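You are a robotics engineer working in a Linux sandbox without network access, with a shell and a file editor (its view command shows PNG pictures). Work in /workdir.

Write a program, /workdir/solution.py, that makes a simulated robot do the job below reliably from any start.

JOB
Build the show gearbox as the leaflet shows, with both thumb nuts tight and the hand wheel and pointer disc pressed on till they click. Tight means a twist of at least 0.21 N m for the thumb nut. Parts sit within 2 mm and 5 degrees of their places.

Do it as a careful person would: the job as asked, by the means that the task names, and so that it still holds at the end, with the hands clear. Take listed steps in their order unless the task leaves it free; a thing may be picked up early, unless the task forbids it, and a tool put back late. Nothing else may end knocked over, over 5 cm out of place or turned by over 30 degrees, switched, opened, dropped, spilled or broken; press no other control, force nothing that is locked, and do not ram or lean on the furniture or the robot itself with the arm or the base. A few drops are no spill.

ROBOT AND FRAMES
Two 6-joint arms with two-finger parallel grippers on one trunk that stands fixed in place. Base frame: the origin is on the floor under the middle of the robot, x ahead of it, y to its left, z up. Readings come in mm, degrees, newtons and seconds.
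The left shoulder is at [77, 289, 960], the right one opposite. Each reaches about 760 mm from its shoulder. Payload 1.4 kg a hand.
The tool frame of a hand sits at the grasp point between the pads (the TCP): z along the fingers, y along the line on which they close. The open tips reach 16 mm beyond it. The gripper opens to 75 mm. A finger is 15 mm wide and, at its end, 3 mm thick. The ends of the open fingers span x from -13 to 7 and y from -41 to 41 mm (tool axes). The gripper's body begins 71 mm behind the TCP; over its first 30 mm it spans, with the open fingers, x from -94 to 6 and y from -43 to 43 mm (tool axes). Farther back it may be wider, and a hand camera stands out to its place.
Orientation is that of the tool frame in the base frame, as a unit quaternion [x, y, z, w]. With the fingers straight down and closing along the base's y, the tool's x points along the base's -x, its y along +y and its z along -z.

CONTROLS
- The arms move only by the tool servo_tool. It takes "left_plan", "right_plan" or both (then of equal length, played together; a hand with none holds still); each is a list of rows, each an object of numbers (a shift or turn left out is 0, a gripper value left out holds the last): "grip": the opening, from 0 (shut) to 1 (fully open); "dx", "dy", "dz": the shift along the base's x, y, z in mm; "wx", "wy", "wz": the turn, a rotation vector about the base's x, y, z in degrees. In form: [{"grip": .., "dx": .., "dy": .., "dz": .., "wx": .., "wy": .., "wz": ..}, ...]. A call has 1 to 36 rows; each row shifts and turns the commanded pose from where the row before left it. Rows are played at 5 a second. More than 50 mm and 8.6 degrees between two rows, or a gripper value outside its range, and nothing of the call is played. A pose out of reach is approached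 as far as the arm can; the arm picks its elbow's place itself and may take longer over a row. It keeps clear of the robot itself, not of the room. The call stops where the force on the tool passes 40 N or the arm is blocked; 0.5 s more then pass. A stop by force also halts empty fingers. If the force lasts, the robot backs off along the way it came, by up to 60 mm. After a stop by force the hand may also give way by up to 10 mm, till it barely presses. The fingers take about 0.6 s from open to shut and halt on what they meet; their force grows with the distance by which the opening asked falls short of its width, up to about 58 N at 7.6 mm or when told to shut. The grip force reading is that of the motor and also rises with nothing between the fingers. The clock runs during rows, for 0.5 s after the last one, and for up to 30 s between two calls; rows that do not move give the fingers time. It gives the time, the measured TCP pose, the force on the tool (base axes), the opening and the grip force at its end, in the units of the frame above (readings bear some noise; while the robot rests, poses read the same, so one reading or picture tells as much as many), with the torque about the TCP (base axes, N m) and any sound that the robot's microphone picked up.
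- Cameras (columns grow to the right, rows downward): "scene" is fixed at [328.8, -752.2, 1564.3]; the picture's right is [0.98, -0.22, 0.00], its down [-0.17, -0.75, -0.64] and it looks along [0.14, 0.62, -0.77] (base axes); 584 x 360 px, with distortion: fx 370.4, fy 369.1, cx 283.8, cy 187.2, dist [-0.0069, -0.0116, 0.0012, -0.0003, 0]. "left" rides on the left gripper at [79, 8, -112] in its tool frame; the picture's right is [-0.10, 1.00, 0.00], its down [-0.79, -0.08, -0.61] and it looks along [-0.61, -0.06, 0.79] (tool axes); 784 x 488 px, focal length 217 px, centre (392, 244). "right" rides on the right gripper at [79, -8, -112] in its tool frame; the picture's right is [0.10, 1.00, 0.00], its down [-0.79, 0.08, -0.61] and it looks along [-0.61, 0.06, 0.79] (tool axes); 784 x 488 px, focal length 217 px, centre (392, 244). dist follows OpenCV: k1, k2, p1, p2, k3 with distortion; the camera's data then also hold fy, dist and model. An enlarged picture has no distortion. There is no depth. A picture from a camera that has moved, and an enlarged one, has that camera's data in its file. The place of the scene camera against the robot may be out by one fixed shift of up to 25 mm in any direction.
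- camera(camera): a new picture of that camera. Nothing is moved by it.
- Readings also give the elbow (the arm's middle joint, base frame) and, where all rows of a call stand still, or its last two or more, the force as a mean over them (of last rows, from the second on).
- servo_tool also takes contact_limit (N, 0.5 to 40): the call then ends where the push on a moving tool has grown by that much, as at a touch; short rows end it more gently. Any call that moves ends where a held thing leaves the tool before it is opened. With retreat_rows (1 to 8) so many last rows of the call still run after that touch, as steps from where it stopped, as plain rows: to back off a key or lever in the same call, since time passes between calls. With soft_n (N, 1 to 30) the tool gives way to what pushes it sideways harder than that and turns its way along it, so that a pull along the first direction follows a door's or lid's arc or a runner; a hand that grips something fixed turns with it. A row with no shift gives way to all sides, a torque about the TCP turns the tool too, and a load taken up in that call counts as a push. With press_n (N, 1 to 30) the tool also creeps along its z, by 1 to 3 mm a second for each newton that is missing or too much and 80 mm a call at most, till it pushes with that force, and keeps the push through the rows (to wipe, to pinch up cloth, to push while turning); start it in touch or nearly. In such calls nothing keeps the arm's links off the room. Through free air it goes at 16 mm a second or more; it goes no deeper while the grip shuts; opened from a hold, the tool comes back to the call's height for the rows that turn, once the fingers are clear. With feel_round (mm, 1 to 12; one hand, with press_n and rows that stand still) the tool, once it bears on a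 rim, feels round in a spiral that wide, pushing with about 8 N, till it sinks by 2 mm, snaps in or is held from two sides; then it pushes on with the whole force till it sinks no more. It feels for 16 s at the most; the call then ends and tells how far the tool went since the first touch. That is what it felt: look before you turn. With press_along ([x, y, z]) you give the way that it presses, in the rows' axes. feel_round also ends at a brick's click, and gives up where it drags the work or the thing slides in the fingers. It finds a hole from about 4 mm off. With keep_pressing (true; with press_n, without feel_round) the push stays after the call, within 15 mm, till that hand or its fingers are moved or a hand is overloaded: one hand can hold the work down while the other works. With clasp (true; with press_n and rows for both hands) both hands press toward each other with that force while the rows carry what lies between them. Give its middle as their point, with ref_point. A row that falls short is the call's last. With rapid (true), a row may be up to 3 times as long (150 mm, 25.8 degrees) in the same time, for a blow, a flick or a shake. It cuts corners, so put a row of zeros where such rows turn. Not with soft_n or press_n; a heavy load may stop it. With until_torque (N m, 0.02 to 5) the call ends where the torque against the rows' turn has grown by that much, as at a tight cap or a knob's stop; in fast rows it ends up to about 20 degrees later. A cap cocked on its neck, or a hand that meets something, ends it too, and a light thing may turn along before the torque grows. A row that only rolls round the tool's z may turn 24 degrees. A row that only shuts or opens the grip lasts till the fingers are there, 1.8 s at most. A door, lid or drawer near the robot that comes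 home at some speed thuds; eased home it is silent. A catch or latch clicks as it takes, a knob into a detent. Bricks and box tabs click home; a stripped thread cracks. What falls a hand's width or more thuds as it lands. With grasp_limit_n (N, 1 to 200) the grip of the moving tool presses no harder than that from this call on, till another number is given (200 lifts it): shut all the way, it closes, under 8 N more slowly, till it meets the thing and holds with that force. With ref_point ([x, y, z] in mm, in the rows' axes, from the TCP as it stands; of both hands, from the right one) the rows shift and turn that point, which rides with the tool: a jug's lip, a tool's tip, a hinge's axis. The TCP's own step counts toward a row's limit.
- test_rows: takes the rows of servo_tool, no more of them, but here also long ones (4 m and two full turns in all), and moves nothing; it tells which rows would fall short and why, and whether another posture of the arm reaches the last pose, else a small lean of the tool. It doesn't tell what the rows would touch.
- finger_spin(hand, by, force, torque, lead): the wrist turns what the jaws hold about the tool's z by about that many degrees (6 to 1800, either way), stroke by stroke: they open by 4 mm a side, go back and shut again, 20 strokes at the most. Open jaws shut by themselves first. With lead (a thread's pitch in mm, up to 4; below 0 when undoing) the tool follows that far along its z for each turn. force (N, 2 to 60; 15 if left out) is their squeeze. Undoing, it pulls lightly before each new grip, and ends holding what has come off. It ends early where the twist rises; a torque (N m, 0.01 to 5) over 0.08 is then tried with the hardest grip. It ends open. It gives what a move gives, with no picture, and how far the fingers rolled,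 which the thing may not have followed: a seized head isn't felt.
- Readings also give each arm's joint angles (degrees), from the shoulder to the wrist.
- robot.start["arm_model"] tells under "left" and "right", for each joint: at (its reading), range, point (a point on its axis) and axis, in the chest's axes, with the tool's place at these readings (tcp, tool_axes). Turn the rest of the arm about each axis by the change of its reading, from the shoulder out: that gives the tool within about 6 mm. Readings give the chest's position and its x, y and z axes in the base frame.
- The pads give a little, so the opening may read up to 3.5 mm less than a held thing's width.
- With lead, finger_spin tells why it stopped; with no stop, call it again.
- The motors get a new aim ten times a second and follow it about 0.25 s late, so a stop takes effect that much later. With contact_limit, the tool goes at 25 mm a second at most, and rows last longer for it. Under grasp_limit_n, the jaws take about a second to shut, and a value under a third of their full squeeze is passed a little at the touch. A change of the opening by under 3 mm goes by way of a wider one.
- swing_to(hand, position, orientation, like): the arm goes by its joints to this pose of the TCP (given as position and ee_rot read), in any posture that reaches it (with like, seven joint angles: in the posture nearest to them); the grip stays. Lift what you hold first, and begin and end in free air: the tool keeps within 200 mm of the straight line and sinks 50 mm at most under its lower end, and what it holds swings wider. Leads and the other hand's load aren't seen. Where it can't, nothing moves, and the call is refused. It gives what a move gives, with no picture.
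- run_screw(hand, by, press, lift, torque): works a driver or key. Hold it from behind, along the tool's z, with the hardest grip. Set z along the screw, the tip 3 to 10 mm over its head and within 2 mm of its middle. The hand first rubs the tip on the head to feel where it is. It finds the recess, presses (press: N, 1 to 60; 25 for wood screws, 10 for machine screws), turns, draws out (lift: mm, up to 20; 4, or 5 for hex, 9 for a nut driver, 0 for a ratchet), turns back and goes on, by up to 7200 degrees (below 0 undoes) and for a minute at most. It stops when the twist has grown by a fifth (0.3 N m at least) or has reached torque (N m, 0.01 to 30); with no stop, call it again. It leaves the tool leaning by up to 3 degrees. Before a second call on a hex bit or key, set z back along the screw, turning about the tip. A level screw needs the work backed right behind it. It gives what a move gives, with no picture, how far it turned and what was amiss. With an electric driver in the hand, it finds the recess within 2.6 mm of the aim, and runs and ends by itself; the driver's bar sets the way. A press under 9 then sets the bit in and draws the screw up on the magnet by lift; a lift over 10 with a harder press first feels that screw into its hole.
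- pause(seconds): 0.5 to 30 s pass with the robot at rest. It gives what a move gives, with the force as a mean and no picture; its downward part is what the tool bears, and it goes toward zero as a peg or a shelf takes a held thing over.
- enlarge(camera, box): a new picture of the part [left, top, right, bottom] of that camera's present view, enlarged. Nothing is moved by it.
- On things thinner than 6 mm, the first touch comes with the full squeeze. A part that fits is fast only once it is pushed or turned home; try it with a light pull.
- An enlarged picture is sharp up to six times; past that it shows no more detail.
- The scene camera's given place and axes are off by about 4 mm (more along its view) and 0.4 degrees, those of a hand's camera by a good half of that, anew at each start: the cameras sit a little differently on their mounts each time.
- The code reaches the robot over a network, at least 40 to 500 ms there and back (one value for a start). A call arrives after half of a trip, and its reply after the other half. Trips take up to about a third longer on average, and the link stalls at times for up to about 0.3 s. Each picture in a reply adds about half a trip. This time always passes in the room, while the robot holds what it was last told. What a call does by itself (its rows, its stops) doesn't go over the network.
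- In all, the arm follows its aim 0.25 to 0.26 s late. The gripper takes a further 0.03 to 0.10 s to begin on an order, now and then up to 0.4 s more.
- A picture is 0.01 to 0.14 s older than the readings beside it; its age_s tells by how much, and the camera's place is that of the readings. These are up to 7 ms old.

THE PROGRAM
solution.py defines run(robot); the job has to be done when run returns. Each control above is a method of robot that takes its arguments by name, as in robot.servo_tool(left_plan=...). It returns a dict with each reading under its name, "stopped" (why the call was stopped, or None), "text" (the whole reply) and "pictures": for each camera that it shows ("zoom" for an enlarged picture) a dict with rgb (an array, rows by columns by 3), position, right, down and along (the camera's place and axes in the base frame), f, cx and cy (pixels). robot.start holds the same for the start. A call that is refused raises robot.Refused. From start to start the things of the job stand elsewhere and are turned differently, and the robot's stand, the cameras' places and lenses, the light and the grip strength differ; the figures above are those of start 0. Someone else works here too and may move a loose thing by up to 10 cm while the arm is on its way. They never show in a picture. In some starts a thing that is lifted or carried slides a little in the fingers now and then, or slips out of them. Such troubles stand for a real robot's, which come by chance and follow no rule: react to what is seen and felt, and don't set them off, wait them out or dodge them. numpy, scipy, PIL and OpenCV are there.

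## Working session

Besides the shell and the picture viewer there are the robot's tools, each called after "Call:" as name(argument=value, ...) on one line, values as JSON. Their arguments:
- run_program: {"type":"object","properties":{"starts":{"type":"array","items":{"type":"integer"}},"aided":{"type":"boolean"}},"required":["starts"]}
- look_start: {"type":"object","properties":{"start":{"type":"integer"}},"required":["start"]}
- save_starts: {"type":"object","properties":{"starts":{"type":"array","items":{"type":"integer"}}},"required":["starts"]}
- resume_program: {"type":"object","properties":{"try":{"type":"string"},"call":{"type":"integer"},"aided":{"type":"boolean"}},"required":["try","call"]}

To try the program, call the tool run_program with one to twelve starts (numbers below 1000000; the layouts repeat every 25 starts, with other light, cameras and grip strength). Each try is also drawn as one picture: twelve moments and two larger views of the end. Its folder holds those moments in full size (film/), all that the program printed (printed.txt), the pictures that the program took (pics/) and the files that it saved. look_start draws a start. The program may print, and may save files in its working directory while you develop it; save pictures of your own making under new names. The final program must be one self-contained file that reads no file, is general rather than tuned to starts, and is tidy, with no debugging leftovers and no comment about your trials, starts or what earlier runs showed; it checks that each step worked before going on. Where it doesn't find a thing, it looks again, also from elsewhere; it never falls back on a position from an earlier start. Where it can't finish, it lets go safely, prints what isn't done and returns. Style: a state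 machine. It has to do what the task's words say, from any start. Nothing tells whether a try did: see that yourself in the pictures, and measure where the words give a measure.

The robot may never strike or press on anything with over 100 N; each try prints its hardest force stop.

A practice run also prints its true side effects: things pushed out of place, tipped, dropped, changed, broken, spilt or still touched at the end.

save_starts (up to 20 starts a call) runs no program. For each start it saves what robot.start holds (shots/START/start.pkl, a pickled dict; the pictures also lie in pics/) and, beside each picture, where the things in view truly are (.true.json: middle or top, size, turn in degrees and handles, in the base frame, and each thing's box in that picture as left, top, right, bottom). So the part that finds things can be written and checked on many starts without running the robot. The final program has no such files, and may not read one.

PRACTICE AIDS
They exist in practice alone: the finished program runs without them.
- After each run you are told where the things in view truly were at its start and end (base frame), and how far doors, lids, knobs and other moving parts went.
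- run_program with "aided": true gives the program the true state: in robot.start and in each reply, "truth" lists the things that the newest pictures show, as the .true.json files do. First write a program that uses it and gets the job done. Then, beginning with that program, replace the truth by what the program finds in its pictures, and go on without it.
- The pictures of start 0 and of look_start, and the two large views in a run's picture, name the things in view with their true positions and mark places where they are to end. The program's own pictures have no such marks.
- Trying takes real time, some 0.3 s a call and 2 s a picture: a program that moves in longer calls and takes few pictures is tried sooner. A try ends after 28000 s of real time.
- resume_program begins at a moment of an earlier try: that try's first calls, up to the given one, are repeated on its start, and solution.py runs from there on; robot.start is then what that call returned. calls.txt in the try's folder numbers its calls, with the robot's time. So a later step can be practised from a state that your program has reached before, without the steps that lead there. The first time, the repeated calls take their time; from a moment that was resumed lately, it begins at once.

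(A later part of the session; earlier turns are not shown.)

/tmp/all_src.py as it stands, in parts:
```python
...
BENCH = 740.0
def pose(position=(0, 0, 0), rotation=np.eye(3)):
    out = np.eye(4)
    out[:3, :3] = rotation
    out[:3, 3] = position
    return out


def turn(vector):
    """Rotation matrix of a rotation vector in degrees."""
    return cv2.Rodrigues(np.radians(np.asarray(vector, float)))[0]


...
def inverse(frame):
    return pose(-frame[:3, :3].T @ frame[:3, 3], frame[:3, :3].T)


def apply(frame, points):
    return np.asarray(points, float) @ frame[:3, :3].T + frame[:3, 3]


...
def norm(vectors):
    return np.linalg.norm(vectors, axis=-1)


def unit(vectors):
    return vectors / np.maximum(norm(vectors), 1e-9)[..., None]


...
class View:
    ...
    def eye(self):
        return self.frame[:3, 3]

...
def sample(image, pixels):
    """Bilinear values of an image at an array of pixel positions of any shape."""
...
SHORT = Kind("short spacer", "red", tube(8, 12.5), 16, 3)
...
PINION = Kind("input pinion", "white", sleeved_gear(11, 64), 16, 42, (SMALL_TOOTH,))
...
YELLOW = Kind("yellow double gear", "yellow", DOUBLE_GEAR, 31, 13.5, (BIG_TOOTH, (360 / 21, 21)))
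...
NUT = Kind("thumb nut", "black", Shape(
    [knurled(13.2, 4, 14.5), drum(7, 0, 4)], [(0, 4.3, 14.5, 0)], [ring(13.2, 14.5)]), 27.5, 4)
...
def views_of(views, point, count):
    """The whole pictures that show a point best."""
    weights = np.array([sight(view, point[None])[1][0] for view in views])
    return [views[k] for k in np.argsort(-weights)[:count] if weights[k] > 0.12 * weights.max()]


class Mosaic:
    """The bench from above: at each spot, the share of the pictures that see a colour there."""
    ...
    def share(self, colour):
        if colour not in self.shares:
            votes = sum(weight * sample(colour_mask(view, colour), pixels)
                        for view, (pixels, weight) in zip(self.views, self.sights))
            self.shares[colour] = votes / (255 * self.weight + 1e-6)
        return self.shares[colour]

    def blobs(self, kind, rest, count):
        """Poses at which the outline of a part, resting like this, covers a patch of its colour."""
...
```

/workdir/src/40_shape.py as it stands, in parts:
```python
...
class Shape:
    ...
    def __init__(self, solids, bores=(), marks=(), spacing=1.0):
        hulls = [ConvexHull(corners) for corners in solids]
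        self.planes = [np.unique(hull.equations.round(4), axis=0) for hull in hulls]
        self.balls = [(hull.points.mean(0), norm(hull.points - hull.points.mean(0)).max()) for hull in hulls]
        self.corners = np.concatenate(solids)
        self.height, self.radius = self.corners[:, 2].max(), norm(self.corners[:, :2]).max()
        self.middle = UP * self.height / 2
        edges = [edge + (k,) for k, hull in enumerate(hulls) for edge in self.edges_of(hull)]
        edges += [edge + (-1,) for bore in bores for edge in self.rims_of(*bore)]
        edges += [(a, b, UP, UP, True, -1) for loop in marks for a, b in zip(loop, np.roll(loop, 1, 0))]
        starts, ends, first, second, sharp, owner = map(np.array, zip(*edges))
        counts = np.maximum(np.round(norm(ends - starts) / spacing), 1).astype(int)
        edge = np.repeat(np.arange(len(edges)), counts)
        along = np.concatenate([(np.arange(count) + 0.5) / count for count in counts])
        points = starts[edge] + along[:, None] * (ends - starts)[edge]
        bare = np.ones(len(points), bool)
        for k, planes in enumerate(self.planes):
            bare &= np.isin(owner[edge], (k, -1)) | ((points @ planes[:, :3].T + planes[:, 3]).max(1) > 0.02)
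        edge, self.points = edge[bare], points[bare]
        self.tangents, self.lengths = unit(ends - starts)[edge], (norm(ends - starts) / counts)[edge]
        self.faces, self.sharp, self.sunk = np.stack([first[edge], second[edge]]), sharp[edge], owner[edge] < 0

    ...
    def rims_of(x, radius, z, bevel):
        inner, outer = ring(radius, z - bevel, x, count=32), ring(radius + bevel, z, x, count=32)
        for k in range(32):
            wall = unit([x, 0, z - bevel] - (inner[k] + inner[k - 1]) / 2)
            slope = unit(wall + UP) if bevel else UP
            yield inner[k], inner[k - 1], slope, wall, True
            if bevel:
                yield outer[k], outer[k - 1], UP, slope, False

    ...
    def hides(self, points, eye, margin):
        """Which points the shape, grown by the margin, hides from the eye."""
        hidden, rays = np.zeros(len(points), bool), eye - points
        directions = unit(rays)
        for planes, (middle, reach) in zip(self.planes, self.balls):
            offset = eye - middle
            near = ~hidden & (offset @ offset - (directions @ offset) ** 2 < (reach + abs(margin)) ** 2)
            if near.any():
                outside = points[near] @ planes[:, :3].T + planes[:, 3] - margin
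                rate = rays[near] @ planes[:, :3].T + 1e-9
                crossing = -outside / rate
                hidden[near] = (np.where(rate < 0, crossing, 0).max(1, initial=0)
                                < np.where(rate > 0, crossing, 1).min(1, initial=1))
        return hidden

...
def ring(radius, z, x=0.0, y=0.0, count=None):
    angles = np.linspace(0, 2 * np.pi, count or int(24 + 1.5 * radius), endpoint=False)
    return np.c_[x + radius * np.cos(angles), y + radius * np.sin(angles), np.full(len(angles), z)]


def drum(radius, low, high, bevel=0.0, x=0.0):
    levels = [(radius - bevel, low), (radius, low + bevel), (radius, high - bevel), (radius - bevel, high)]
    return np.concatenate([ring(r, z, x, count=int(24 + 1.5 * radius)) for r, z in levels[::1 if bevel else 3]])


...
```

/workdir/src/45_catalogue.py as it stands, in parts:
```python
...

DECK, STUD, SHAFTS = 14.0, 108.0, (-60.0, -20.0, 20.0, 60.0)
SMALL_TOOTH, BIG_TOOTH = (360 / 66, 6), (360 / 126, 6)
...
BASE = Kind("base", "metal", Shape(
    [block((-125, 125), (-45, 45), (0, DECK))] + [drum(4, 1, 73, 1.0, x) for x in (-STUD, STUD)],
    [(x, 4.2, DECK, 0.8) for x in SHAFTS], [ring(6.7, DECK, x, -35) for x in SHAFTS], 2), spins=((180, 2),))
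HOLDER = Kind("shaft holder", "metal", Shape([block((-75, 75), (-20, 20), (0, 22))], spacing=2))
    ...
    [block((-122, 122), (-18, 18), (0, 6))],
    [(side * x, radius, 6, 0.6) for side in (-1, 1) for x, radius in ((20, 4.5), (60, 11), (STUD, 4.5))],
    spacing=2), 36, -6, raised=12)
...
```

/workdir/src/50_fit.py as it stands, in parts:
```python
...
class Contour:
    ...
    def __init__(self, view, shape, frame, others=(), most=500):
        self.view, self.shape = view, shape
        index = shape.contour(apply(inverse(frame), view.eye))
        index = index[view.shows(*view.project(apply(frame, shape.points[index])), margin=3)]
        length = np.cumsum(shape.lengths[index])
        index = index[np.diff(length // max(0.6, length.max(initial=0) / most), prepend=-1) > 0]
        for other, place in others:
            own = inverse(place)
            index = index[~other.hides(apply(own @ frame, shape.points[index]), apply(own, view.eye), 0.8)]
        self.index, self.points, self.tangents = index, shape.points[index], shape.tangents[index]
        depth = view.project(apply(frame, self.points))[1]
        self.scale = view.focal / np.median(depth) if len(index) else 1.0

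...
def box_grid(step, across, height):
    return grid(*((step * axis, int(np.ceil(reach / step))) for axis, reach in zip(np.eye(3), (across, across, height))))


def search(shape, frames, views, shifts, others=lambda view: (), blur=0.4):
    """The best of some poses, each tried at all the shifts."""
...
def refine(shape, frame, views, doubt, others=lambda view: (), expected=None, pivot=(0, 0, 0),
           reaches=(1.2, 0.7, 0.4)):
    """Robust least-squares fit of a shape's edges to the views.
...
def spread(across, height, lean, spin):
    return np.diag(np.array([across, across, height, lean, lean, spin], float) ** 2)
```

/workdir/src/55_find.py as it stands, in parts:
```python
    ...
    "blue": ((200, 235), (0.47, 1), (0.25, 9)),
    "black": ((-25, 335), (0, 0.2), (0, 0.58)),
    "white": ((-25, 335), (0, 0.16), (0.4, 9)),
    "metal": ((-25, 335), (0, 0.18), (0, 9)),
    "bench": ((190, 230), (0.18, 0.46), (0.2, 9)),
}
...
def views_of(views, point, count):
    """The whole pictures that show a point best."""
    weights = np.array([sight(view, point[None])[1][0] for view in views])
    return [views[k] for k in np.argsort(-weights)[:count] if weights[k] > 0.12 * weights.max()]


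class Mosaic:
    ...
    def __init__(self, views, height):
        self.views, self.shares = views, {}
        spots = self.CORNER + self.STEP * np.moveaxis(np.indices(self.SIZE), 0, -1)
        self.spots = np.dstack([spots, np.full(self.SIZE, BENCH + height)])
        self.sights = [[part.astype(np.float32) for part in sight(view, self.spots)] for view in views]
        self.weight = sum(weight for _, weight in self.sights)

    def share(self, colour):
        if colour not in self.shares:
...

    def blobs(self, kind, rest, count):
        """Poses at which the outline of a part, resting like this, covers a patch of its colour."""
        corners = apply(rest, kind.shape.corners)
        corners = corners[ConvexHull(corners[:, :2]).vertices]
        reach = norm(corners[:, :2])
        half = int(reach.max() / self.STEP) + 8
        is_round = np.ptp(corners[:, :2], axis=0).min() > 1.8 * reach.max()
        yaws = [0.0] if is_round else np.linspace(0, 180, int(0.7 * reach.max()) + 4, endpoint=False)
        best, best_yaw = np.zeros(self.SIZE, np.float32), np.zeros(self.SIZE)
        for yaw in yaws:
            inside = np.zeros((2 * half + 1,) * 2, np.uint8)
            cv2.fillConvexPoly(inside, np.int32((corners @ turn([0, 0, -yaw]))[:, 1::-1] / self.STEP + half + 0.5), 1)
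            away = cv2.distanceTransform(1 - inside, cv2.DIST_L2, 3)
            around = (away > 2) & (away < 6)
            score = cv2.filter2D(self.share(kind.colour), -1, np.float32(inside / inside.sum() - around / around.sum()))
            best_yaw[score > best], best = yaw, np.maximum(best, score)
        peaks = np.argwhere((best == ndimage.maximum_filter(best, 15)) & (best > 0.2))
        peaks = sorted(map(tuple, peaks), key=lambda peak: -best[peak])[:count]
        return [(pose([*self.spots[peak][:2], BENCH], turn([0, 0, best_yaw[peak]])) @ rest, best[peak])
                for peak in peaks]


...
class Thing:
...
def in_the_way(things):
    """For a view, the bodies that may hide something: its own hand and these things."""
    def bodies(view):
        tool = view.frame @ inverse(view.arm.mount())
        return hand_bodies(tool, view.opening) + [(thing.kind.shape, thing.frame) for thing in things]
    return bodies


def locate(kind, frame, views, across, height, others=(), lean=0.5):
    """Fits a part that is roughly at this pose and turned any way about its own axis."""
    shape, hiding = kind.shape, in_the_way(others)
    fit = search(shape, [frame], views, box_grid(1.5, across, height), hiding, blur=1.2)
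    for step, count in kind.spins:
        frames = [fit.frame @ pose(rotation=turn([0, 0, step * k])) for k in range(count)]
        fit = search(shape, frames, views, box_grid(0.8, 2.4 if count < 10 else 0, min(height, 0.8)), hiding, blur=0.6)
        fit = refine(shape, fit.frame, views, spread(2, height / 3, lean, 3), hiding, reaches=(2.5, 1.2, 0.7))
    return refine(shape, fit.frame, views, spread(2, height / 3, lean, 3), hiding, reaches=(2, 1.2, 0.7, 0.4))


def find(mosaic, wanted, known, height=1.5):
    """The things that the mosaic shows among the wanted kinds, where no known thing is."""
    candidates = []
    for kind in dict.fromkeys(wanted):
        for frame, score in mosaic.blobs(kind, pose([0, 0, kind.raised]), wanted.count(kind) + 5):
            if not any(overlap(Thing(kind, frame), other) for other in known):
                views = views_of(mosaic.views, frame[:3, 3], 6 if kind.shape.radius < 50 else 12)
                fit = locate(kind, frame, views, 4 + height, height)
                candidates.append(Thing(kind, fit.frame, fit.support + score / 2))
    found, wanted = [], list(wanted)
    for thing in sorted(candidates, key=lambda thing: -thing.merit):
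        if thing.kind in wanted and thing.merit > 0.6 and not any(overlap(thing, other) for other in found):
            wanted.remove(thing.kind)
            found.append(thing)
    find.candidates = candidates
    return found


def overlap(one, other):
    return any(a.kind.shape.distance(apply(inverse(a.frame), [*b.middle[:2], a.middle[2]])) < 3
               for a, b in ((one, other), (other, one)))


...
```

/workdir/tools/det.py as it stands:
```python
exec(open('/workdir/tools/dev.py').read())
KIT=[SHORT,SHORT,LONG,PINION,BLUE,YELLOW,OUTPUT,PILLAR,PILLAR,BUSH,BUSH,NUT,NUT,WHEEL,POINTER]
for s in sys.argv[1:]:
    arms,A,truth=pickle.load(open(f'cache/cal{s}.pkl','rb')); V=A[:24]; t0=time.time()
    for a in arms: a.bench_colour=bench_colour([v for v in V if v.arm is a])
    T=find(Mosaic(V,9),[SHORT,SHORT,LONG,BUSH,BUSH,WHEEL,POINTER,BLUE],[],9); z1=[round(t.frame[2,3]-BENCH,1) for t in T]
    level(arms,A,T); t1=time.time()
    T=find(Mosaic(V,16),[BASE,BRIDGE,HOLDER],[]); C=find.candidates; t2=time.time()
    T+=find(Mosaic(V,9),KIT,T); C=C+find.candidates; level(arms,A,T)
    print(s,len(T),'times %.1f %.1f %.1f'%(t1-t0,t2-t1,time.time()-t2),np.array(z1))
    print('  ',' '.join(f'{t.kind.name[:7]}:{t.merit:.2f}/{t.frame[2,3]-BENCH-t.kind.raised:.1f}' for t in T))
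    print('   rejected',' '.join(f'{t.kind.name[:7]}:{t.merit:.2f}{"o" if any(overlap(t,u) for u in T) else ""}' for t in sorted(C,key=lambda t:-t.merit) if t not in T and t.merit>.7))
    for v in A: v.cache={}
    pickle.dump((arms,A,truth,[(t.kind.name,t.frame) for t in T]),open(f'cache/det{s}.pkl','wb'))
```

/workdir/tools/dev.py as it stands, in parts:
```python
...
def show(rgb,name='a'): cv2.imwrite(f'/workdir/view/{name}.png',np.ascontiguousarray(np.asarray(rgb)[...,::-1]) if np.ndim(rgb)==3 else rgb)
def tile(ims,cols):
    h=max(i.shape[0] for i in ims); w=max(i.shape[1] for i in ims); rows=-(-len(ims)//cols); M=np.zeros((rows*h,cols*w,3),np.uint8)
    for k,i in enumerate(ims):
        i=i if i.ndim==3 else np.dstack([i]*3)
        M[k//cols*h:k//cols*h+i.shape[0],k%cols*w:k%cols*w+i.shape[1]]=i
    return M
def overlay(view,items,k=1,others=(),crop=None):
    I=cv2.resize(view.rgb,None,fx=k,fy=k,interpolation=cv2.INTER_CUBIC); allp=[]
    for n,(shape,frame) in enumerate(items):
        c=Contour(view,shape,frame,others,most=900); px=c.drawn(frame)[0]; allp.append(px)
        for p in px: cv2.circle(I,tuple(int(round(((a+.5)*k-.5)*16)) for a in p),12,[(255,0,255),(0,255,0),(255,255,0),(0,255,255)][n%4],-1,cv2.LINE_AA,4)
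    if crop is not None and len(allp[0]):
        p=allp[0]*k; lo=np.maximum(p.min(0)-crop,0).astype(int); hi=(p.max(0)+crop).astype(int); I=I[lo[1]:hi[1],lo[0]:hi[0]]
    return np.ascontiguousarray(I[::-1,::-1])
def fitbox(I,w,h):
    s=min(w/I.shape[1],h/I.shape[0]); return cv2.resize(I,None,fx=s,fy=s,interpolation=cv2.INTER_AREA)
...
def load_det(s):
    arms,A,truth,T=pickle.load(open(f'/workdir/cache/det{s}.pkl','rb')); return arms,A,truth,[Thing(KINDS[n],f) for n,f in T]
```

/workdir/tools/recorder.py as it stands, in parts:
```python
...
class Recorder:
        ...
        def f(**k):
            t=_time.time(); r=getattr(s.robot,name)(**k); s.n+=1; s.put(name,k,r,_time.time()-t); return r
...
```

View /workdir/view/a.png

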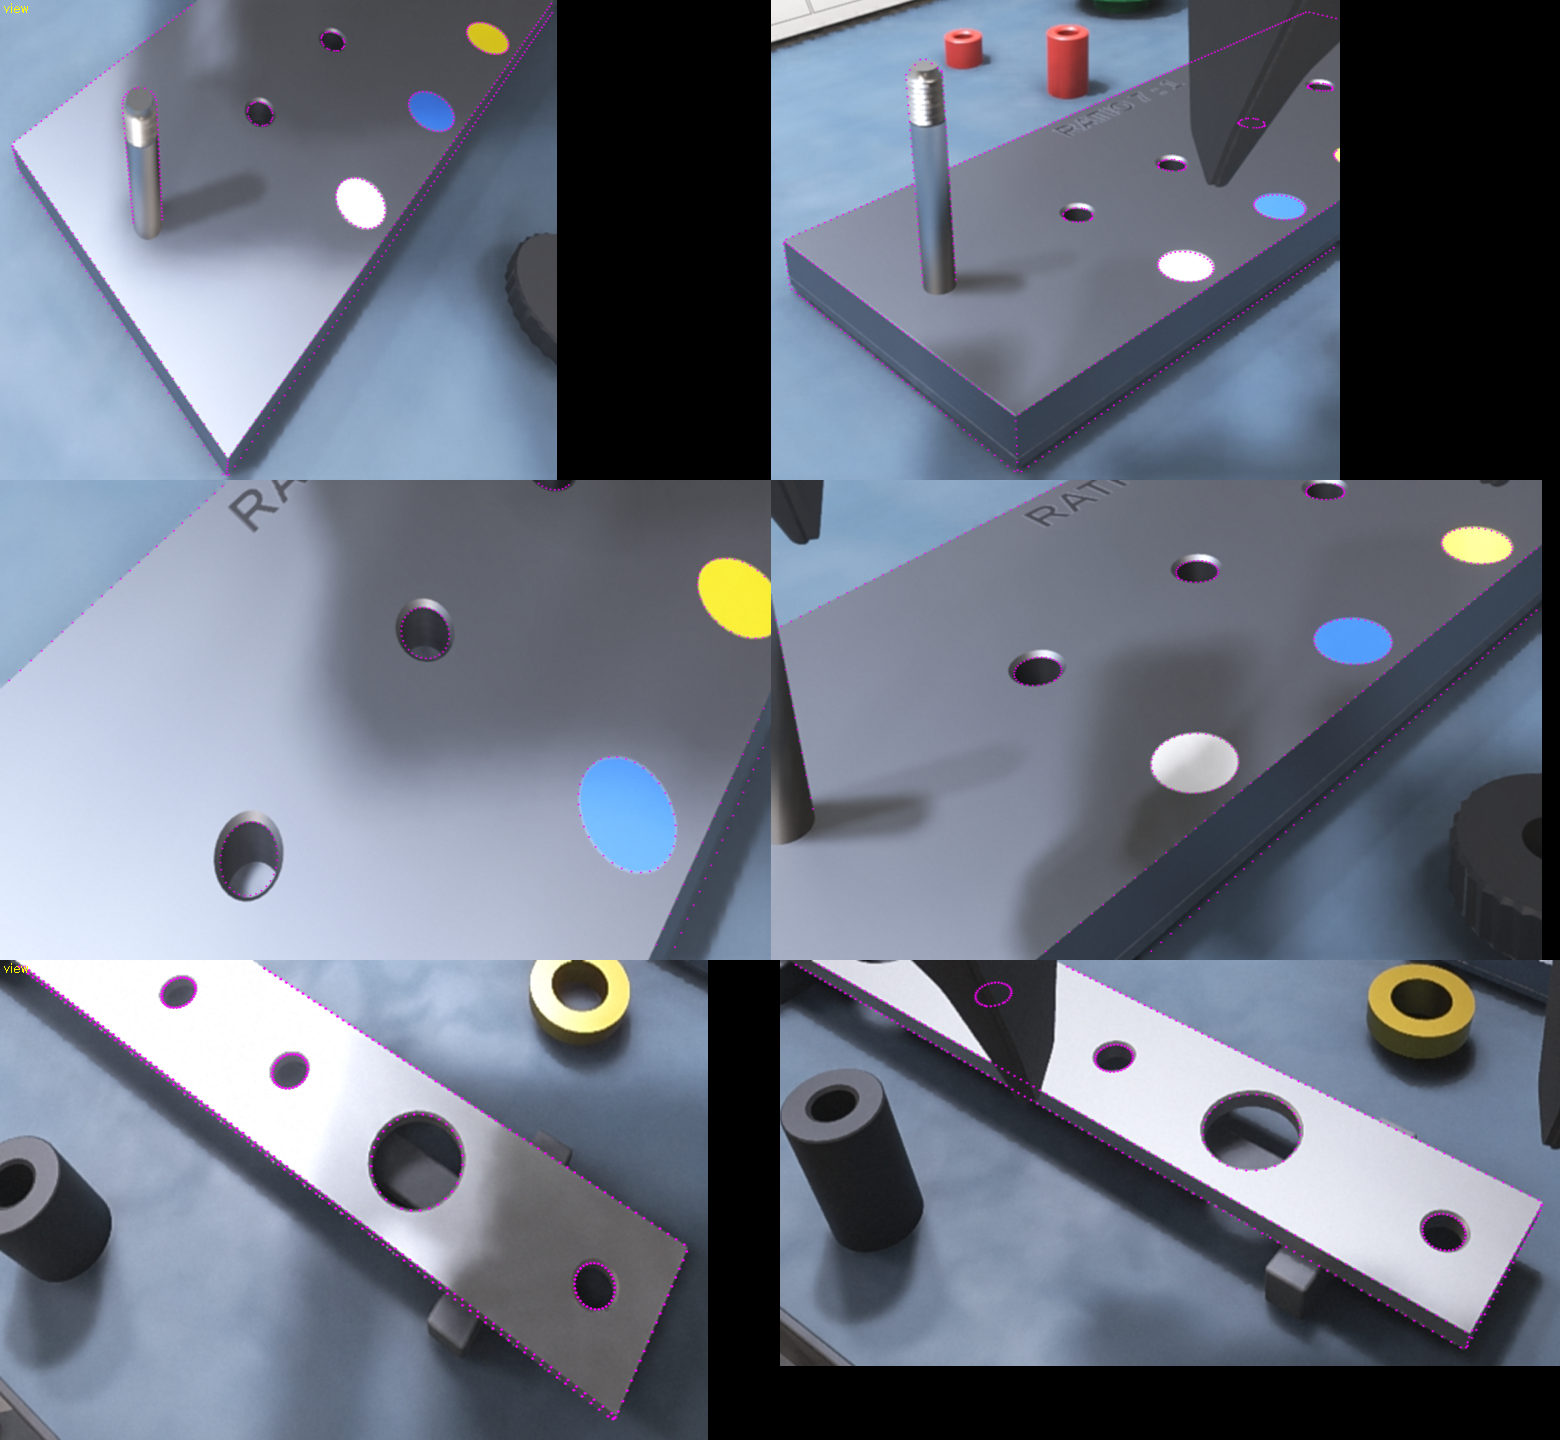

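```bash
cd /workdir && python3 - <<'EOF'
p='/workdir/src/45_catalogue.py'; s=open(p).read()
s=s.replace("14.0, 108.0","16.0, 108.0").replace("[drum(4, 1, 73, 1.0, x) for x in (-STUD, STUD)]","[np.r_[drum(4, 1, 71, x=x), ring(2.6, 73, x)] for x in (-STUD, STUD)]")
s=s.replace("(x, 4.2, DECK, 0.8)","(x, 4.1, DECK, 1.0)").replace("ring(6.7, DECK, x, -35)","ring(6.5, DECK, x, -36)")
s=s.replace("radius, 6, 0.6)","radius, 6, 0.8)")
open(p,'w').write(s)
p='/workdir/src/40_shape.py'; s=open(p).read()
s=s.replace("UP, slope, False","UP, slope, True")
open(p,'w').write(s)
EOF
cat > /tmp/a.py <<'EOF'
exec(open('/workdir/tools/dev.py').read())
ims=[]
for s,idx in (('2c',[17]),('7',[17]),('5',[8,16,17]),('9',[16,17])):
    arms,A,truth,T=load_det(s)
    for k in idx:
        t=T[k]; vs=views_of(A[:24],t.frame[:3,3],6); print(s,t.kind.name,t.frame[:3,3],len(vs))
        ims+=[fitbox(overlay(v,[(t.kind.shape,t.frame)],6,crop=50),220,190) for v in vs]+[np.zeros((5,5,3),np.uint8)]*(6-len(vs))
show(tile(ims,6))
EOF
python3 /tmp/a.py
```

```text
2c thumb nut [ 813.54 -465.69  741.27] 4
7 thumb nut [421.25 645.33 740.44] 4
5 output gear [ 255.64 -550.03  737.93] 1
5 input pinion [ 207.44 -180.91  742.14] 5
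5 blue double gear [ 416.15 -369.98  741.36] 6
9 yellow double gear [659.93  16.68 738.18] 6
9 short spacer [560.05  81.12 737.97] 6
```

View /workdir/view/a.png

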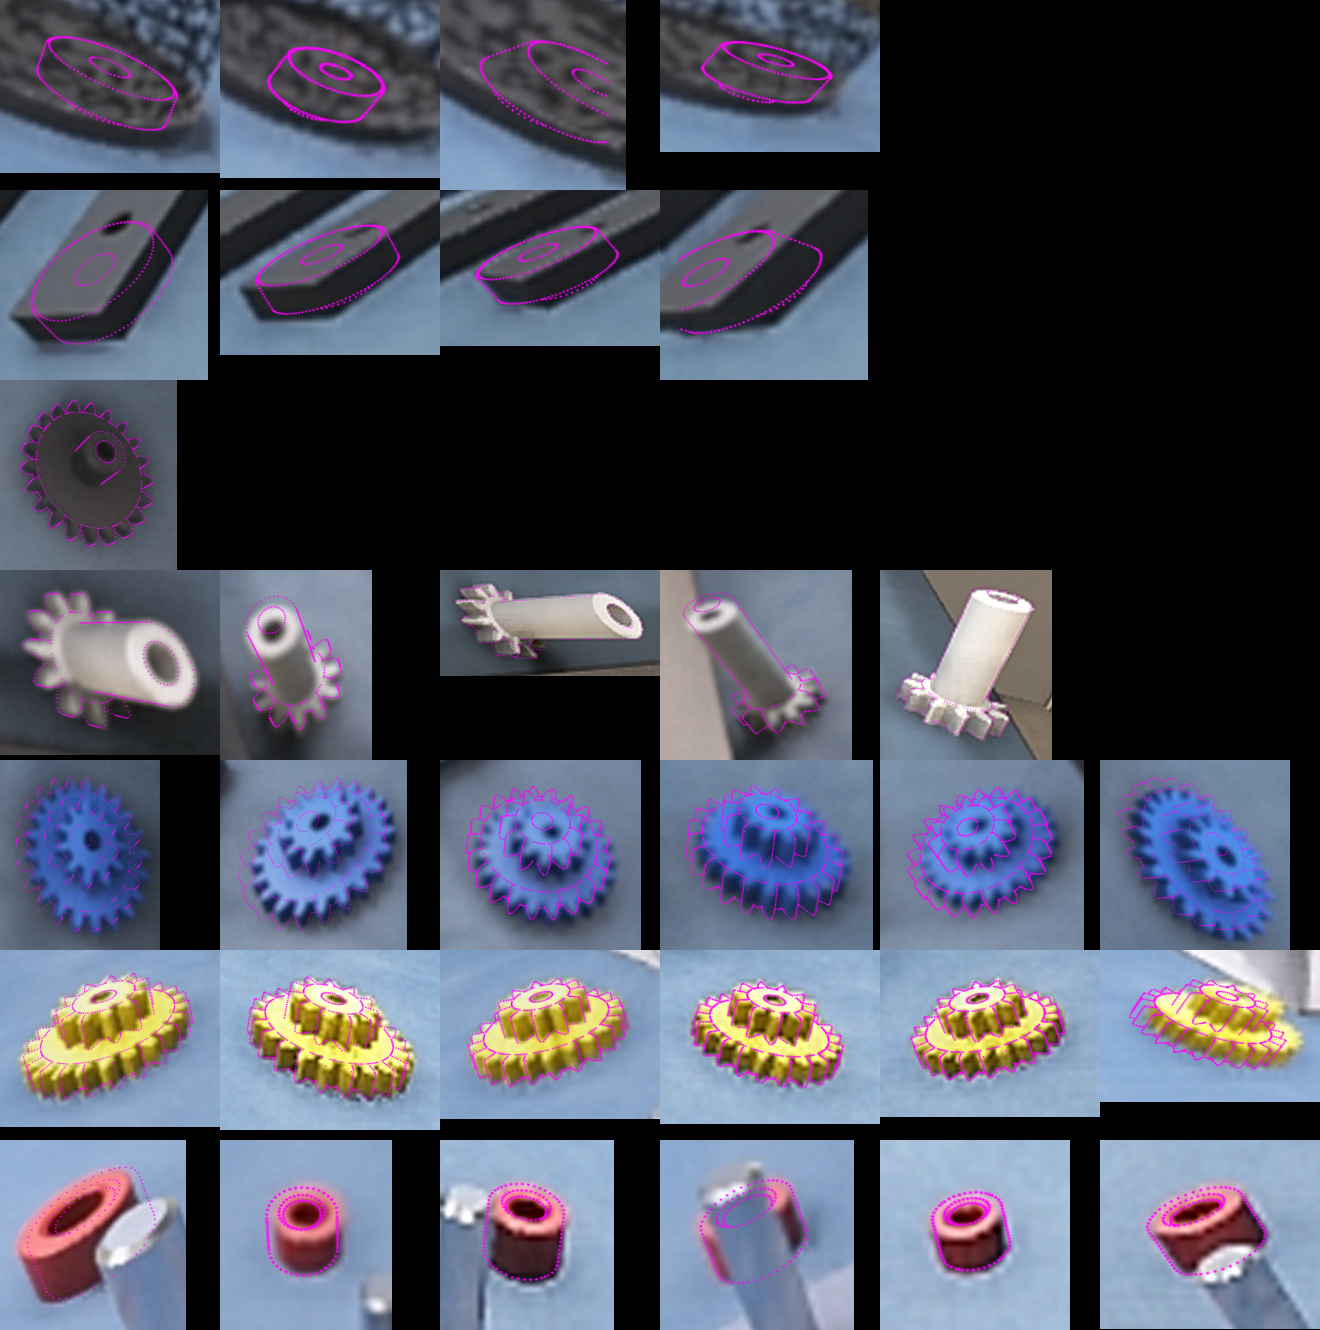

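```bash
cd /workdir && cat > /tmp/a.py <<'EOF'
exec(open('/workdir/tools/dev.py').read())
ims=[]
for s in ('2c','7'):
    arms,A,truth,T=load_det(s); M=Mosaic(A[:24],9)
    rgb=(sum(w[...,None]*sample(v.rgb,p) for v,(p,w) in zip(M.views,M.sights))/(M.weight[...,None]+1e-6)).astype(np.uint8)
    ims+=[rgb[::-1,::-1],(255*np.dstack([M.share('black'),M.share('metal'),M.share('bench')*.4])).astype(np.uint8)[::-1,::-1]]
    print([(f[:2,3],round(float(x),2)) for f,x in M.blobs(NUT,np.eye(4),14)])
show(tile(ims,2))
EOF
python3 /tmp/a.py
```

```text
[(array([ 808., -438.]), 0.6), (array([270., -94.]), 0.6), (array([ 808., -466.]), 0.58), (array([574.,  34.]), 0.55), (array([492., 494.]), 0.53), (array([492., 528.]), 0.53), (array([232., 474.]), 0.48), (array([534., 120.]), 0.47), (array([210., 458.]), 0.46), (array([692., 246.]), 0.46), (array([382., -58.]), 0.45), (array([ 400., -292.]), 0.44), (array([ 542., -444.]), 0.42), (array([546., 238.]), 0.42)]
[(array([536.,  94.]), 0.68), (array([ 404., -314.]), 0.57), (array([424., 638.]), 0.5), (array([476., 584.]), 0.5), (array([498., 168.]), 0.49), (array([ 560., -258.]), 0.49), (array([214., 496.]), 0.49), (array([472., 546.]), 0.49), (array([674., 298.]), 0.48), (array([510., 288.]), 0.46), (array([ 808., -426.]), 0.45), (array([604., 300.]), 0.45), (array([182., 442.]), 0.45), (array([188., 478.]), 0.4)]
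```

View /workdir/view/a.png

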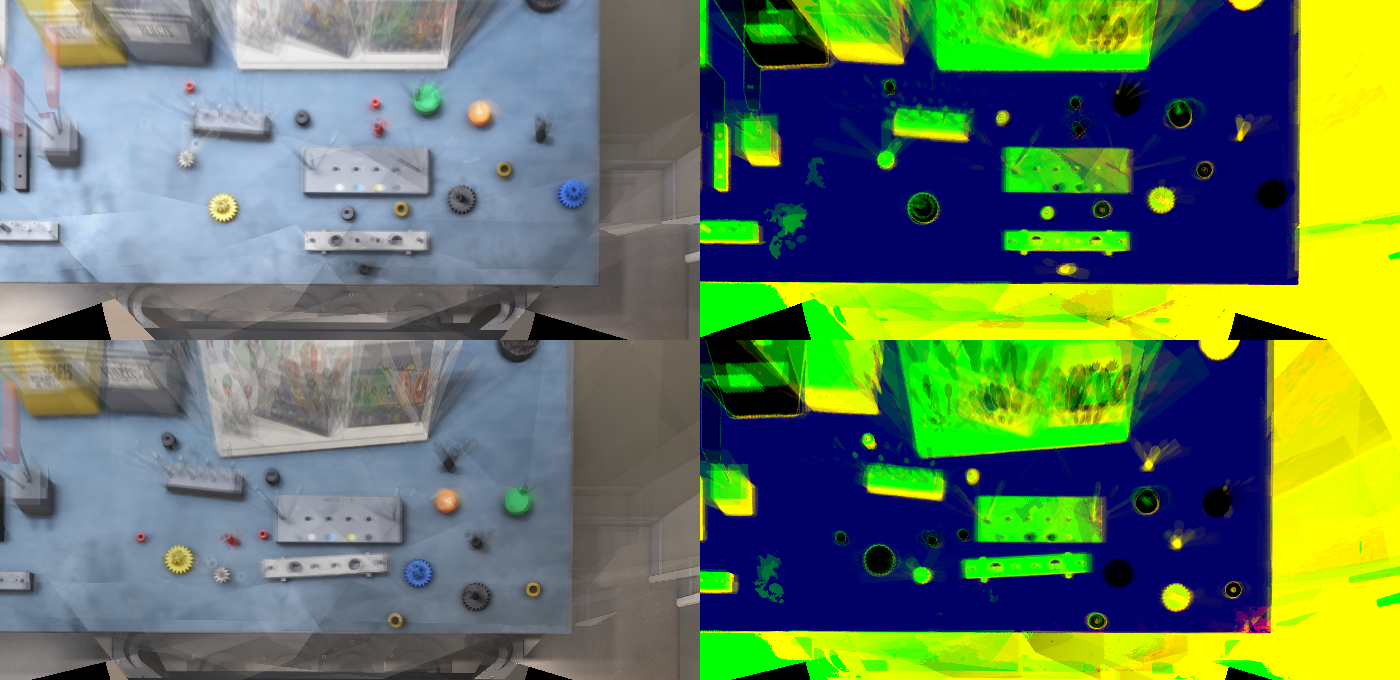

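```bash
cd /workdir && python3 - <<'EOF'
p='/workdir/src/45_catalogue.py'; s=open(p).read()
for c in ('metal','black','white'): s=s.replace(f'"{c}"','"grey"')
open(p,'w').write(s)
p='/workdir/src/55_find.py'; s=open(p).read()
s=s.replace('''    "black": ((-25, 335), (0, 0.2), (0, 0.58)),
    "white": ((-25, 335), (0, 0.16), (0.4, 9)),
    "metal": ((-25, 335), (0, 0.18), (0, 9)),
''','''    "grey": ((-25, 335), (0, 0.18), (0, 9)),
''')
s=s.replace('''            score = cv2.filter2D(self.share(kind.colour), -1, np.float32(inside / inside.sum() - around / around.sum()))
''','''            score = sum(cv2.filter2D(self.share(colour), -1, np.float32(area / area.sum()))
                        for colour, area in ((kind.colour, inside), ("bench", around))) - 1
''')
s=s.replace('''        peaks = sorted(map(tuple, peaks), key=lambda peak: -best[peak])[:count]
''','''        peaks = sorted(map(tuple, peaks), key=lambda peak: -best[peak])
''').replace("def blobs(self, kind, rest, count):","def blobs(self, kind, rest):")
a=s.index('def locate('); b=s.index('    found, wanted = [], list(wanted)')
s=s[:a]+'''def locate(kind, frame, views, across, height, others=(), lean=0.5):
    """Fits a part that is roughly at this pose and turned any way about its own axis."""
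    hiding, doubt = in_the_way(others), spread(2, height / 3, lean, 3)
    shifts, blur = box_grid(1.3, across, height), 0.9
    for step, count in kind.spins or ((0, 1),):
        frames = [frame @ pose(rotation=turn([0, 0, step * k])) for k in range(count)]
        frame = search(kind.shape, frames, views, shifts, hiding, blur).frame
        fit = refine(kind.shape, frame, views, doubt, hiding, reaches=(2.5, 1.6, 1.0, 0.6, 0.4))
        frame, shifts, blur = fit.frame, np.zeros((1, 3)), 0.4
    return fit


def find(mosaic, wanted, known, height=1.3):
    """The things that the mosaic shows among the wanted kinds, where no known thing is."""
    candidates = []
    for kind in dict.fromkeys(wanted):
        blobs = [(frame, score) for frame, score in mosaic.blobs(kind, pose([0, 0, kind.raised]))
                 if not any(overlap(Thing(kind, frame), other) for other in known)]
        for frame, score in blobs[:wanted.count(kind) + 5]:
            views = views_of(mosaic.views, frame[:3, 3], 6 if kind.shape.radius < 50 else 12)
            fit = locate(kind, frame, views, 10, height, known)
            candidates.append(Thing(kind, fit.frame, fit.support + 0.7 * score))
'''+s[b:]
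s=s.replace("0.12 * weights.max()","0.06 * weights.max()")
open(p,'w').write(s)
p='/workdir/src/50_fit.py'; s=open(p).read()
s=s.replace('''            own = inverse(place)
            index = index[~other.hides(apply(own @ frame, shape.points[index]), apply(own, view.eye), 0.8)]
''','''            own = inverse(place)
            index = index[~other.hides(apply(own @ frame, shape.points[index]), apply(own, view.eye), 0.8)]
''')
open(p,'w').write(s)
p='/workdir/src/40_shape.py'; s=open(p).read()
s=s.replace('''        directions = unit(rays)
        for planes, (middle, reach) in zip(self.planes, self.balls):
            offset = eye - middle
            near = ~hidden & (offset @ offset - (directions @ offset) ** 2 < (reach + abs(margin)) ** 2)
''','''        directions = unit(rays)

        def passes(middle, reach):
            offset = eye - middle
            return offset @ offset - (directions @ offset) ** 2 < (reach + abs(margin)) ** 2

        for planes, ball in zip(self.planes, self.balls) if passes(*self.ball).any() else ():
            near = ~hidden & passes(*ball)
''')
s=s.replace('''        self.balls = [(hull.points.mean(0), norm(hull.points - hull.points.mean(0)).max()) for hull in hulls]
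        self.corners = np.concatenate(solids)
''','''        self.corners = np.concatenate(solids)
        self.ball, *self.balls = [(corners.mean(0), norm(corners - corners.mean(0)).max())
                                  for corners in (self.corners, *solids)]
''')
open(p,'w').write(s)
EOF
sed -i 's/t.merit>.7/t.merit>.85/; s/\[SHORT,SHORT,LONG,BUSH,BUSH,WHEEL,POINTER,BLUE\]/[SHORT,SHORT,LONG,BUSH,BUSH,POINTER]/' tools/det.py
export OMP_NUM_THREADS=1; (python3 tools/det.py 0 1 2c 4 > /tmp/o1 2>&1 &  python3 tools/det.py 5 7 9 >/tmp/o2 2>&1; wait); cat /tmp/o1 /tmp/o2
```

```text
0 18 times 3.7 8.3 12.0 [ 0.3 -0.4  2.9  0.   2.9 -0.8]
   bridge :1.42/0.6 base:1.35/0.0 shaft h:1.33/-0.2 thumb n:1.46/0.1 thumb n:1.43/0.1 yellow :1.41/-0.2 output :1.39/-0.5 hand wh:1.32/0.2 input p:1.27/0.3 blue do:1.27/0.1 pillar:1.27/-0.7 short s:1.24/0.2 bush:1.22/-1.0 long sp:1.21/0.7 pointer:1.11/-0.2 bush:1.07/0.4 short s:0.92/-0.3 pillar:0.76/-0.3
   rejected shaft h:1.22 shaft h:1.05o shaft h:1.03o bridge :0.98 thumb n:0.97o shaft h:0.97o thumb n:0.93 bridge :0.91 thumb n:0.86o thumb n:0.85
1 18 times 3.5 8.1 13.0 [-6.  -1.2 -1.5 -0.6 -1.6 -4.3]
   bridge :1.42/0.1 shaft h:1.42/-0.7 base:1.24/-0.1 thumb n:1.53/0.1 thumb n:1.46/0.1 hand wh:1.44/0.0 bush:1.42/-0.3 input p:1.40/0.2 output :1.37/0.2 pillar:1.37/-0.3 blue do:1.34/1.0 short s:1.29/-0.0 yellow :1.28/0.4 short s:1.27/0.1 long sp:1.20/0.0 bush:1.19/-0.4 pointer:1.16/-0.2 pillar:0.78/-0.0
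   rejected shaft h:1.22 shaft h:1.10o output :1.06 shaft h:1.02o long sp:0.99o thumb n:0.93 long sp:0.92o thumb n:0.89o short s:0.89o thumb n:0.88o thumb n:0.87
2c 17 times 2.2 7.9 11.4 [-3.3 -3.7 -4.8 -5.2]
   bridge :1.40/0.2 shaft h:1.26/-0.5 base:1.21/-0.4 thumb n:1.41/0.1 hand wh:1.41/-0.3 output :1.36/-0.2 thumb n:1.36/0.1 blue do:1.33/0.3 input p:1.28/0.2 bush:1.28/-0.1 pillar:1.27/0.0 bush:1.26/-0.6 long sp:1.18/0.1 yellow :1.12/0.6 short s:1.11/0.3 short s:1.03/0.3 pillar:0.70/-2.9
   rejected shaft h:1.19 shaft h:1.12o shaft h:1.11o bridge :1.05 shaft h:0.99 shaft h:0.99 thumb n:0.99o output :0.91 input p:0.88 thumb n:0.86o input p:0.86 short s:0.85o thumb n:0.85
4 18 times 3.4 8.0 11.7 [ 1.8  2.2  4.  -1.6 -2.1  2.2]
   bridge :1.34/0.2 base:1.25/-0.2 shaft h:1.22/0.2 thumb n:1.54/-0.0 thumb n:1.51/-0.4 pillar:1.45/-0.1 hand wh:1.43/0.1 input p:1.39/-0.2 pillar:1.36/0.1 blue do:1.34/0.5 short s:1.33/0.4 yellow :1.33/0.1 output :1.32/-0.2 bush:1.26/-0.2 long sp:1.21/0.1 short s:1.20/-0.1 bush:1.18/-0.6 pointer:1.17/0.2
   rejected bridge :1.03o shaft h:1.02o shaft h:1.01o thumb n:0.95o bridge :0.92o long sp:0.92o thumb n:0.88 long sp:0.86o
5 18 times 3.8 7.8 11.8 [-3.  -4.9 -2.1 -1.4 -2.  -4.8]
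   bridge :1.43/0.3 base:1.37/0.1 shaft h:1.28/-0.3 thumb n:1.47/0.1 output :1.37/-2.1 hand wh:1.32/0.2 thumb n:1.30/0.4 pointer:1.29/0.2 blue do:1.28/0.3 pillar:1.27/-0.0 bush:1.25/-0.6 yellow :1.24/0.1 bush:1.22/-0.6 short s:1.21/-0.1 short s:1.18/-0.2 long sp:1.18/-0.1 input p:0.86/1.3 pillar:0.82/-1.6
   rejected shaft h:1.27 shaft h:1.07o shaft h:1.06o thumb n:0.93o long sp:0.91o bridge :0.91o bridge :0.91 long sp:0.89o thumb n:0.89
7 18 times 3.8 9.0 13.5 [-2.5  0.2 -3.9 -3.6 -4.1 -6.4]
   bridge :1.44/-0.0 base:1.35/0.1 shaft h:1.34/-0.2 thumb n:1.49/0.6 output :1.47/-0.6 hand wh:1.46/0.2 thumb n:1.45/-0.5 pillar:1.41/-0.1 pillar:1.34/-0.0 bush:1.33/-0.3 input p:1.32/0.0 blue do:1.30/-0.2 short s:1.28/0.5 bush:1.25/0.7 yellow :1.25/-0.0 short s:1.23/-0.3 long sp:1.20/0.3 pointer:1.09/0.1
   rejected shaft h:1.14 shaft h:1.09o shaft h:1.08o pillar:0.90o output :0.90 pillar:0.86o long sp:0.86o
9 18 times 3.3 8.6 13.3 [-5.3 -1.6 -1.1  1.   0.  -7.1]
   shaft h:1.36/-0.2 bridge :1.32/-0.0 base:1.25/0.1 hand wh:1.47/0.0 pillar:1.40/0.1 output :1.39/-0.3 thumb n:1.32/0.5 bush:1.32/-0.1 blue do:1.32/0.4 thumb n:1.29/0.4 long sp:1.26/-0.0 pointer:1.25/-0.1 short s:1.19/0.4 input p:1.19/0.3 bush:1.12/-0.6 yellow :0.94/-1.8 short s:0.78/-1.7 pillar:0.74/-0.0
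   rejected shaft h:1.19 shaft h:1.03o shaft h:1.02o short s:0.95o thumb n:0.93 thumb n:0.91 thumb n:0.90o long sp:0.90o thumb n:0.87o bridge :0.87
```

```bash
cd /workdir && python3 - <<'EOF'
p='/workdir/src/55_find.py'; s=open(p).read()
s=s.replace('''            score = sum(cv2.filter2D(self.share(colour), -1, np.float32(area / area.sum()))
                        for colour, area in ((kind.colour, inside), ("bench", around))) - 1
''','''            inside, around = (np.float32(area / area.sum()) for area in (inside, around))
            coloured = np.minimum(2 * cv2.filter2D(self.share(kind.colour), -1, inside), 1)
            score = coloured * cv2.filter2D(self.bare, -1, around - inside)
''')
s=s.replace('''        self.weight = sum(weight for _, weight in self.sights)
''','''        self.weight = sum(weight for _, weight in self.sights)
        self.bare = np.minimum(3 * self.share("bench"), 1)
''')
open(p,'w').write(s)
EOF
export OMP_NUM_THREADS=1; (python3 tools/det.py 0 1 2c > /tmp/o1 2>&1 &  python3 tools/det.py 5 9 >/tmp/o2 2>&1; wait); cat /tmp/o1 /tmp/o2
cat > /tmp/a.py <<'EOF'
exec(open('/workdir/tools/dev.py').read())
for s,kind,p in (('9',YELLOW,(660,17)),('9',SHORT,(560,81)),('5',PINION,(207,-181))):
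    arms,A,truth,T=load_det(s); t=min(T,key=lambda t:norm(t.frame[:2,3]-p)); vs=views_of(A[:24],t.frame[:3,3],8)
    print(t.kind.name,t.frame[:3,3],[x['centre'] for x in truth if norm(np.array(x['centre'][:2])-p)<25])
    for v in vs:
        F=t.frame.copy(); F[2,3]=BENCH; f=locate(kind,F,[v],10,0.1); print(A.index(v),v.eye,f.frame[:3,3],round(f.support,2))
EOF
python3 /tmp/a.py
```

```text
0 18 times 5.2 7.7 17.0 [ 0.3  2.9 -0.4  0.  -0.8  2.9]
   shaft h:1.45/-0.3 bridge :1.44/0.5 base:1.28/-0.1 yellow :1.57/-0.4 short s:1.52/0.1 hand wh:1.49/0.2 bush:1.46/-1.1 long sp:1.45/0.5 blue do:1.41/0.1 bush:1.41/0.2 thumb n:1.40/0.1 pointer:1.40/-0.2 input p:1.39/0.2 thumb n:1.38/0.3 output :1.37/-0.6 short s:1.36/-0.3 pillar:0.81/2.2 pillar:0.79/-0.5
   rejected base:1.28 shaft h:1.22 thumb n:1.17o long sp:1.09o long sp:1.07o short s:1.07o bridge :1.01 output :0.99 thumb n:0.98 shaft h:0.97o bridge :0.94 shaft h:0.93o thumb n:0.92o thumb n:0.91o pillar:0.91o pillar:0.88o thumb n:0.88
1 18 times 4.6 7.7 15.3 [-6.  -4.3 -1.5 -1.2 -1.7 -0.6]
   bridge :1.42/0.2 shaft h:1.42/-1.0 base:0.72/0.6 bush:1.60/-0.6 hand wh:1.57/0.3 pointer:1.53/-0.3 short s:1.52/0.0 yellow :1.50/-0.0 short s:1.49/-0.1 bush:1.48/-0.2 input p:1.47/0.1 long sp:1.46/0.2 thumb n:1.44/-0.2 thumb n:1.43/-0.1 blue do:1.39/1.3 output :1.38/0.2 pillar:0.86/-0.5 pillar:0.82/1.3
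   rejected shaft h:1.23 long sp:1.20o long sp:1.17o short s:1.14o output :1.14 shaft h:1.09o thumb n:1.02o shaft h:1.01o thumb n:0.96 thumb n:0.93 thumb n:0.91o pillar:0.90o pillar:0.88o thumb n:0.87o pillar:0.86o
2c 18 times 5.2 7.7 14.7 [-4.8 -3.7 -3.3 -5.2 -5.2 -6.7]
   bridge :1.40/0.2 shaft h:1.35/-0.9 base:0.79/0.2 hand wh:1.57/-0.5 bush:1.50/-0.6 long sp:1.49/-0.1 yellow :1.47/0.3 bush:1.47/-0.0 short s:1.47/-0.2 short s:1.47/0.0 pointer:1.38/-0.7 blue do:1.38/0.5 input p:1.35/-0.1 thumb n:1.32/-0.0 output :1.30/0.0 pillar:1.26/0.1 thumb n:1.08/2.3 pillar:0.84/1.8
   rejected output :1.30o output :1.30o output :1.30o output :1.30o output :1.30o shaft h:1.19 short s:1.17o thumb n:1.15o long sp:1.11o shaft h:1.09o shaft h:1.08o long sp:1.07o bridge :1.06 input p:1.06o thumb n:1.01 shaft h:1.00 shaft h:0.99 thumb n:0.92 thumb n:0.87 pillar:0.85o
5 18 times 4.7 7.8 16.6 [-4.8 -3.  -4.9 -1.4 -2.  -2.1]
   shaft h:1.48/-0.3 bridge :1.45/0.1 base:1.34/-0.0 long sp:1.49/-0.1 hand wh:1.48/0.4 pointer:1.48/0.1 yellow :1.46/0.1 bush:1.45/-0.6 short s:1.43/-0.2 short s:1.41/-0.4 bush:1.40/-0.8 thumb n:1.37/0.1 output :1.33/0.1 thumb n:1.28/0.2 blue do:1.25/0.3 pillar:1.24/-0.2 input p:1.18/1.6 pillar:0.83/1.8
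   rejected shaft h:1.29 long sp:1.14o long sp:1.11o short s:1.09o shaft h:1.06o shaft h:1.05o thumb n:0.95o thumb n:0.94 pillar:0.92o bridge :0.91o thumb n:0.90o thumb n:0.90 thumb n:0.90 bridge :0.86
9 18 times 5.2 8.9 16.2 [ 0.  -1.1 -1.6 -5.5  1.  -7. ]
   shaft h:1.35/0.4 bridge :1.32/-0.0 base:1.07/0.4 hand wh:1.61/-0.3 bush:1.59/-0.8 pointer:1.58/-0.3 long sp:1.52/0.4 bush:1.51/0.6 short s:1.45/0.4 output :1.38/-0.1 blue do:1.38/0.9 input p:1.31/1.2 yellow :1.18/-0.8 short s:1.08/-0.3 thumb n:0.99/-0.5 thumb n:0.93/-0.7 pillar:0.83/-1.7 pillar:0.82/0.7
   rejected output :1.38o output :1.38o shaft h:1.21 short s:1.18o thumb n:1.16o long sp:1.15o thumb n:1.14o base:1.07 base:1.07 base:1.07 shaft h:1.00o shaft h:0.98o shaft h:0.97o thumb n:0.91o shaft h:0.91o pillar:0.88o bush:0.86o
yellow double gear [659.76  16.22 739.21] [[665.0, 15.0, 752.0]]
11 [357.68  25.58 908.43] [660.99  17.68 738.7 ] 0.79
23 [342.08 -20.24 908.53] [655.46  14.41 741.3 ] 0.78
9 [312.86 133.46 925.93] [656.    17.41 741.3 ] 0.67
21 [ 300.81 -134.33  929.39] [655.99  15.16 741.3 ] 0.71
18 [ 268.38 -138.62  961.46] [655.92  14.5  741.3 ] 0.72
1 [299.35 450.94 969.2 ] [655.47  13.53 741.3 ] 0.65
16 [ 177.23 -285.42  943.05] [654.25  13.05 741.3 ] 0.79
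0 [ 215.3   452.35 1040.87] [655.94  13.15 741.3 ] 0.64
short spacer [558.7   79.72 739.66] [[567.0, 80.0, 746.0]]
11 [357.68  25.58 908.43] [559.15  82.08 740.  ] 0.77
7 [369.26 161.76 978.75] [557.95  80.5  741.3 ] 0.76
23 [342.08 -20.24 908.53] [556.31  78.72 741.3 ] 0.76
9 [312.86 133.46 925.93] [557.98  82.02 741.3 ] 0.71
19 [ 357.45 -155.71  981.34] [558.96  80.95 738.7 ] 0.81
18 [ 268.38 -138.62  961.46] [558.76  79.67 740.  ] 0.76
4 [185.66 289.59 942.54] [556.29  79.01 741.3 ] 0.55
1 [299.35 450.94 969.2 ] [558.14  76.63 740.  ] 0.87
input pinion [ 207.45 -180.93  741.63] [[204.0, -184.0, 772.0]]
20 [ 202.57  -79.53 1035.65] [ 207.65 -181.89  740.  ] 0.81
17 [ 212.3  -280.92 1038.34] [ 206.78 -179.32  738.7 ] 0.66
8 [ 214.63   84.45 1038.33] [ 207.88 -184.7   738.7 ] 0.91
14 [ 268.19 -475.73  996.15] [ 207.6  -187.07  741.3 ] 0.58
9 [309.24 130.22 928.42] [ 207.28 -180.78  741.3 ] 0.84
2 [263.82 471.59 998.39] [ 206.36 -189.31  738.7 ] 0.79
```

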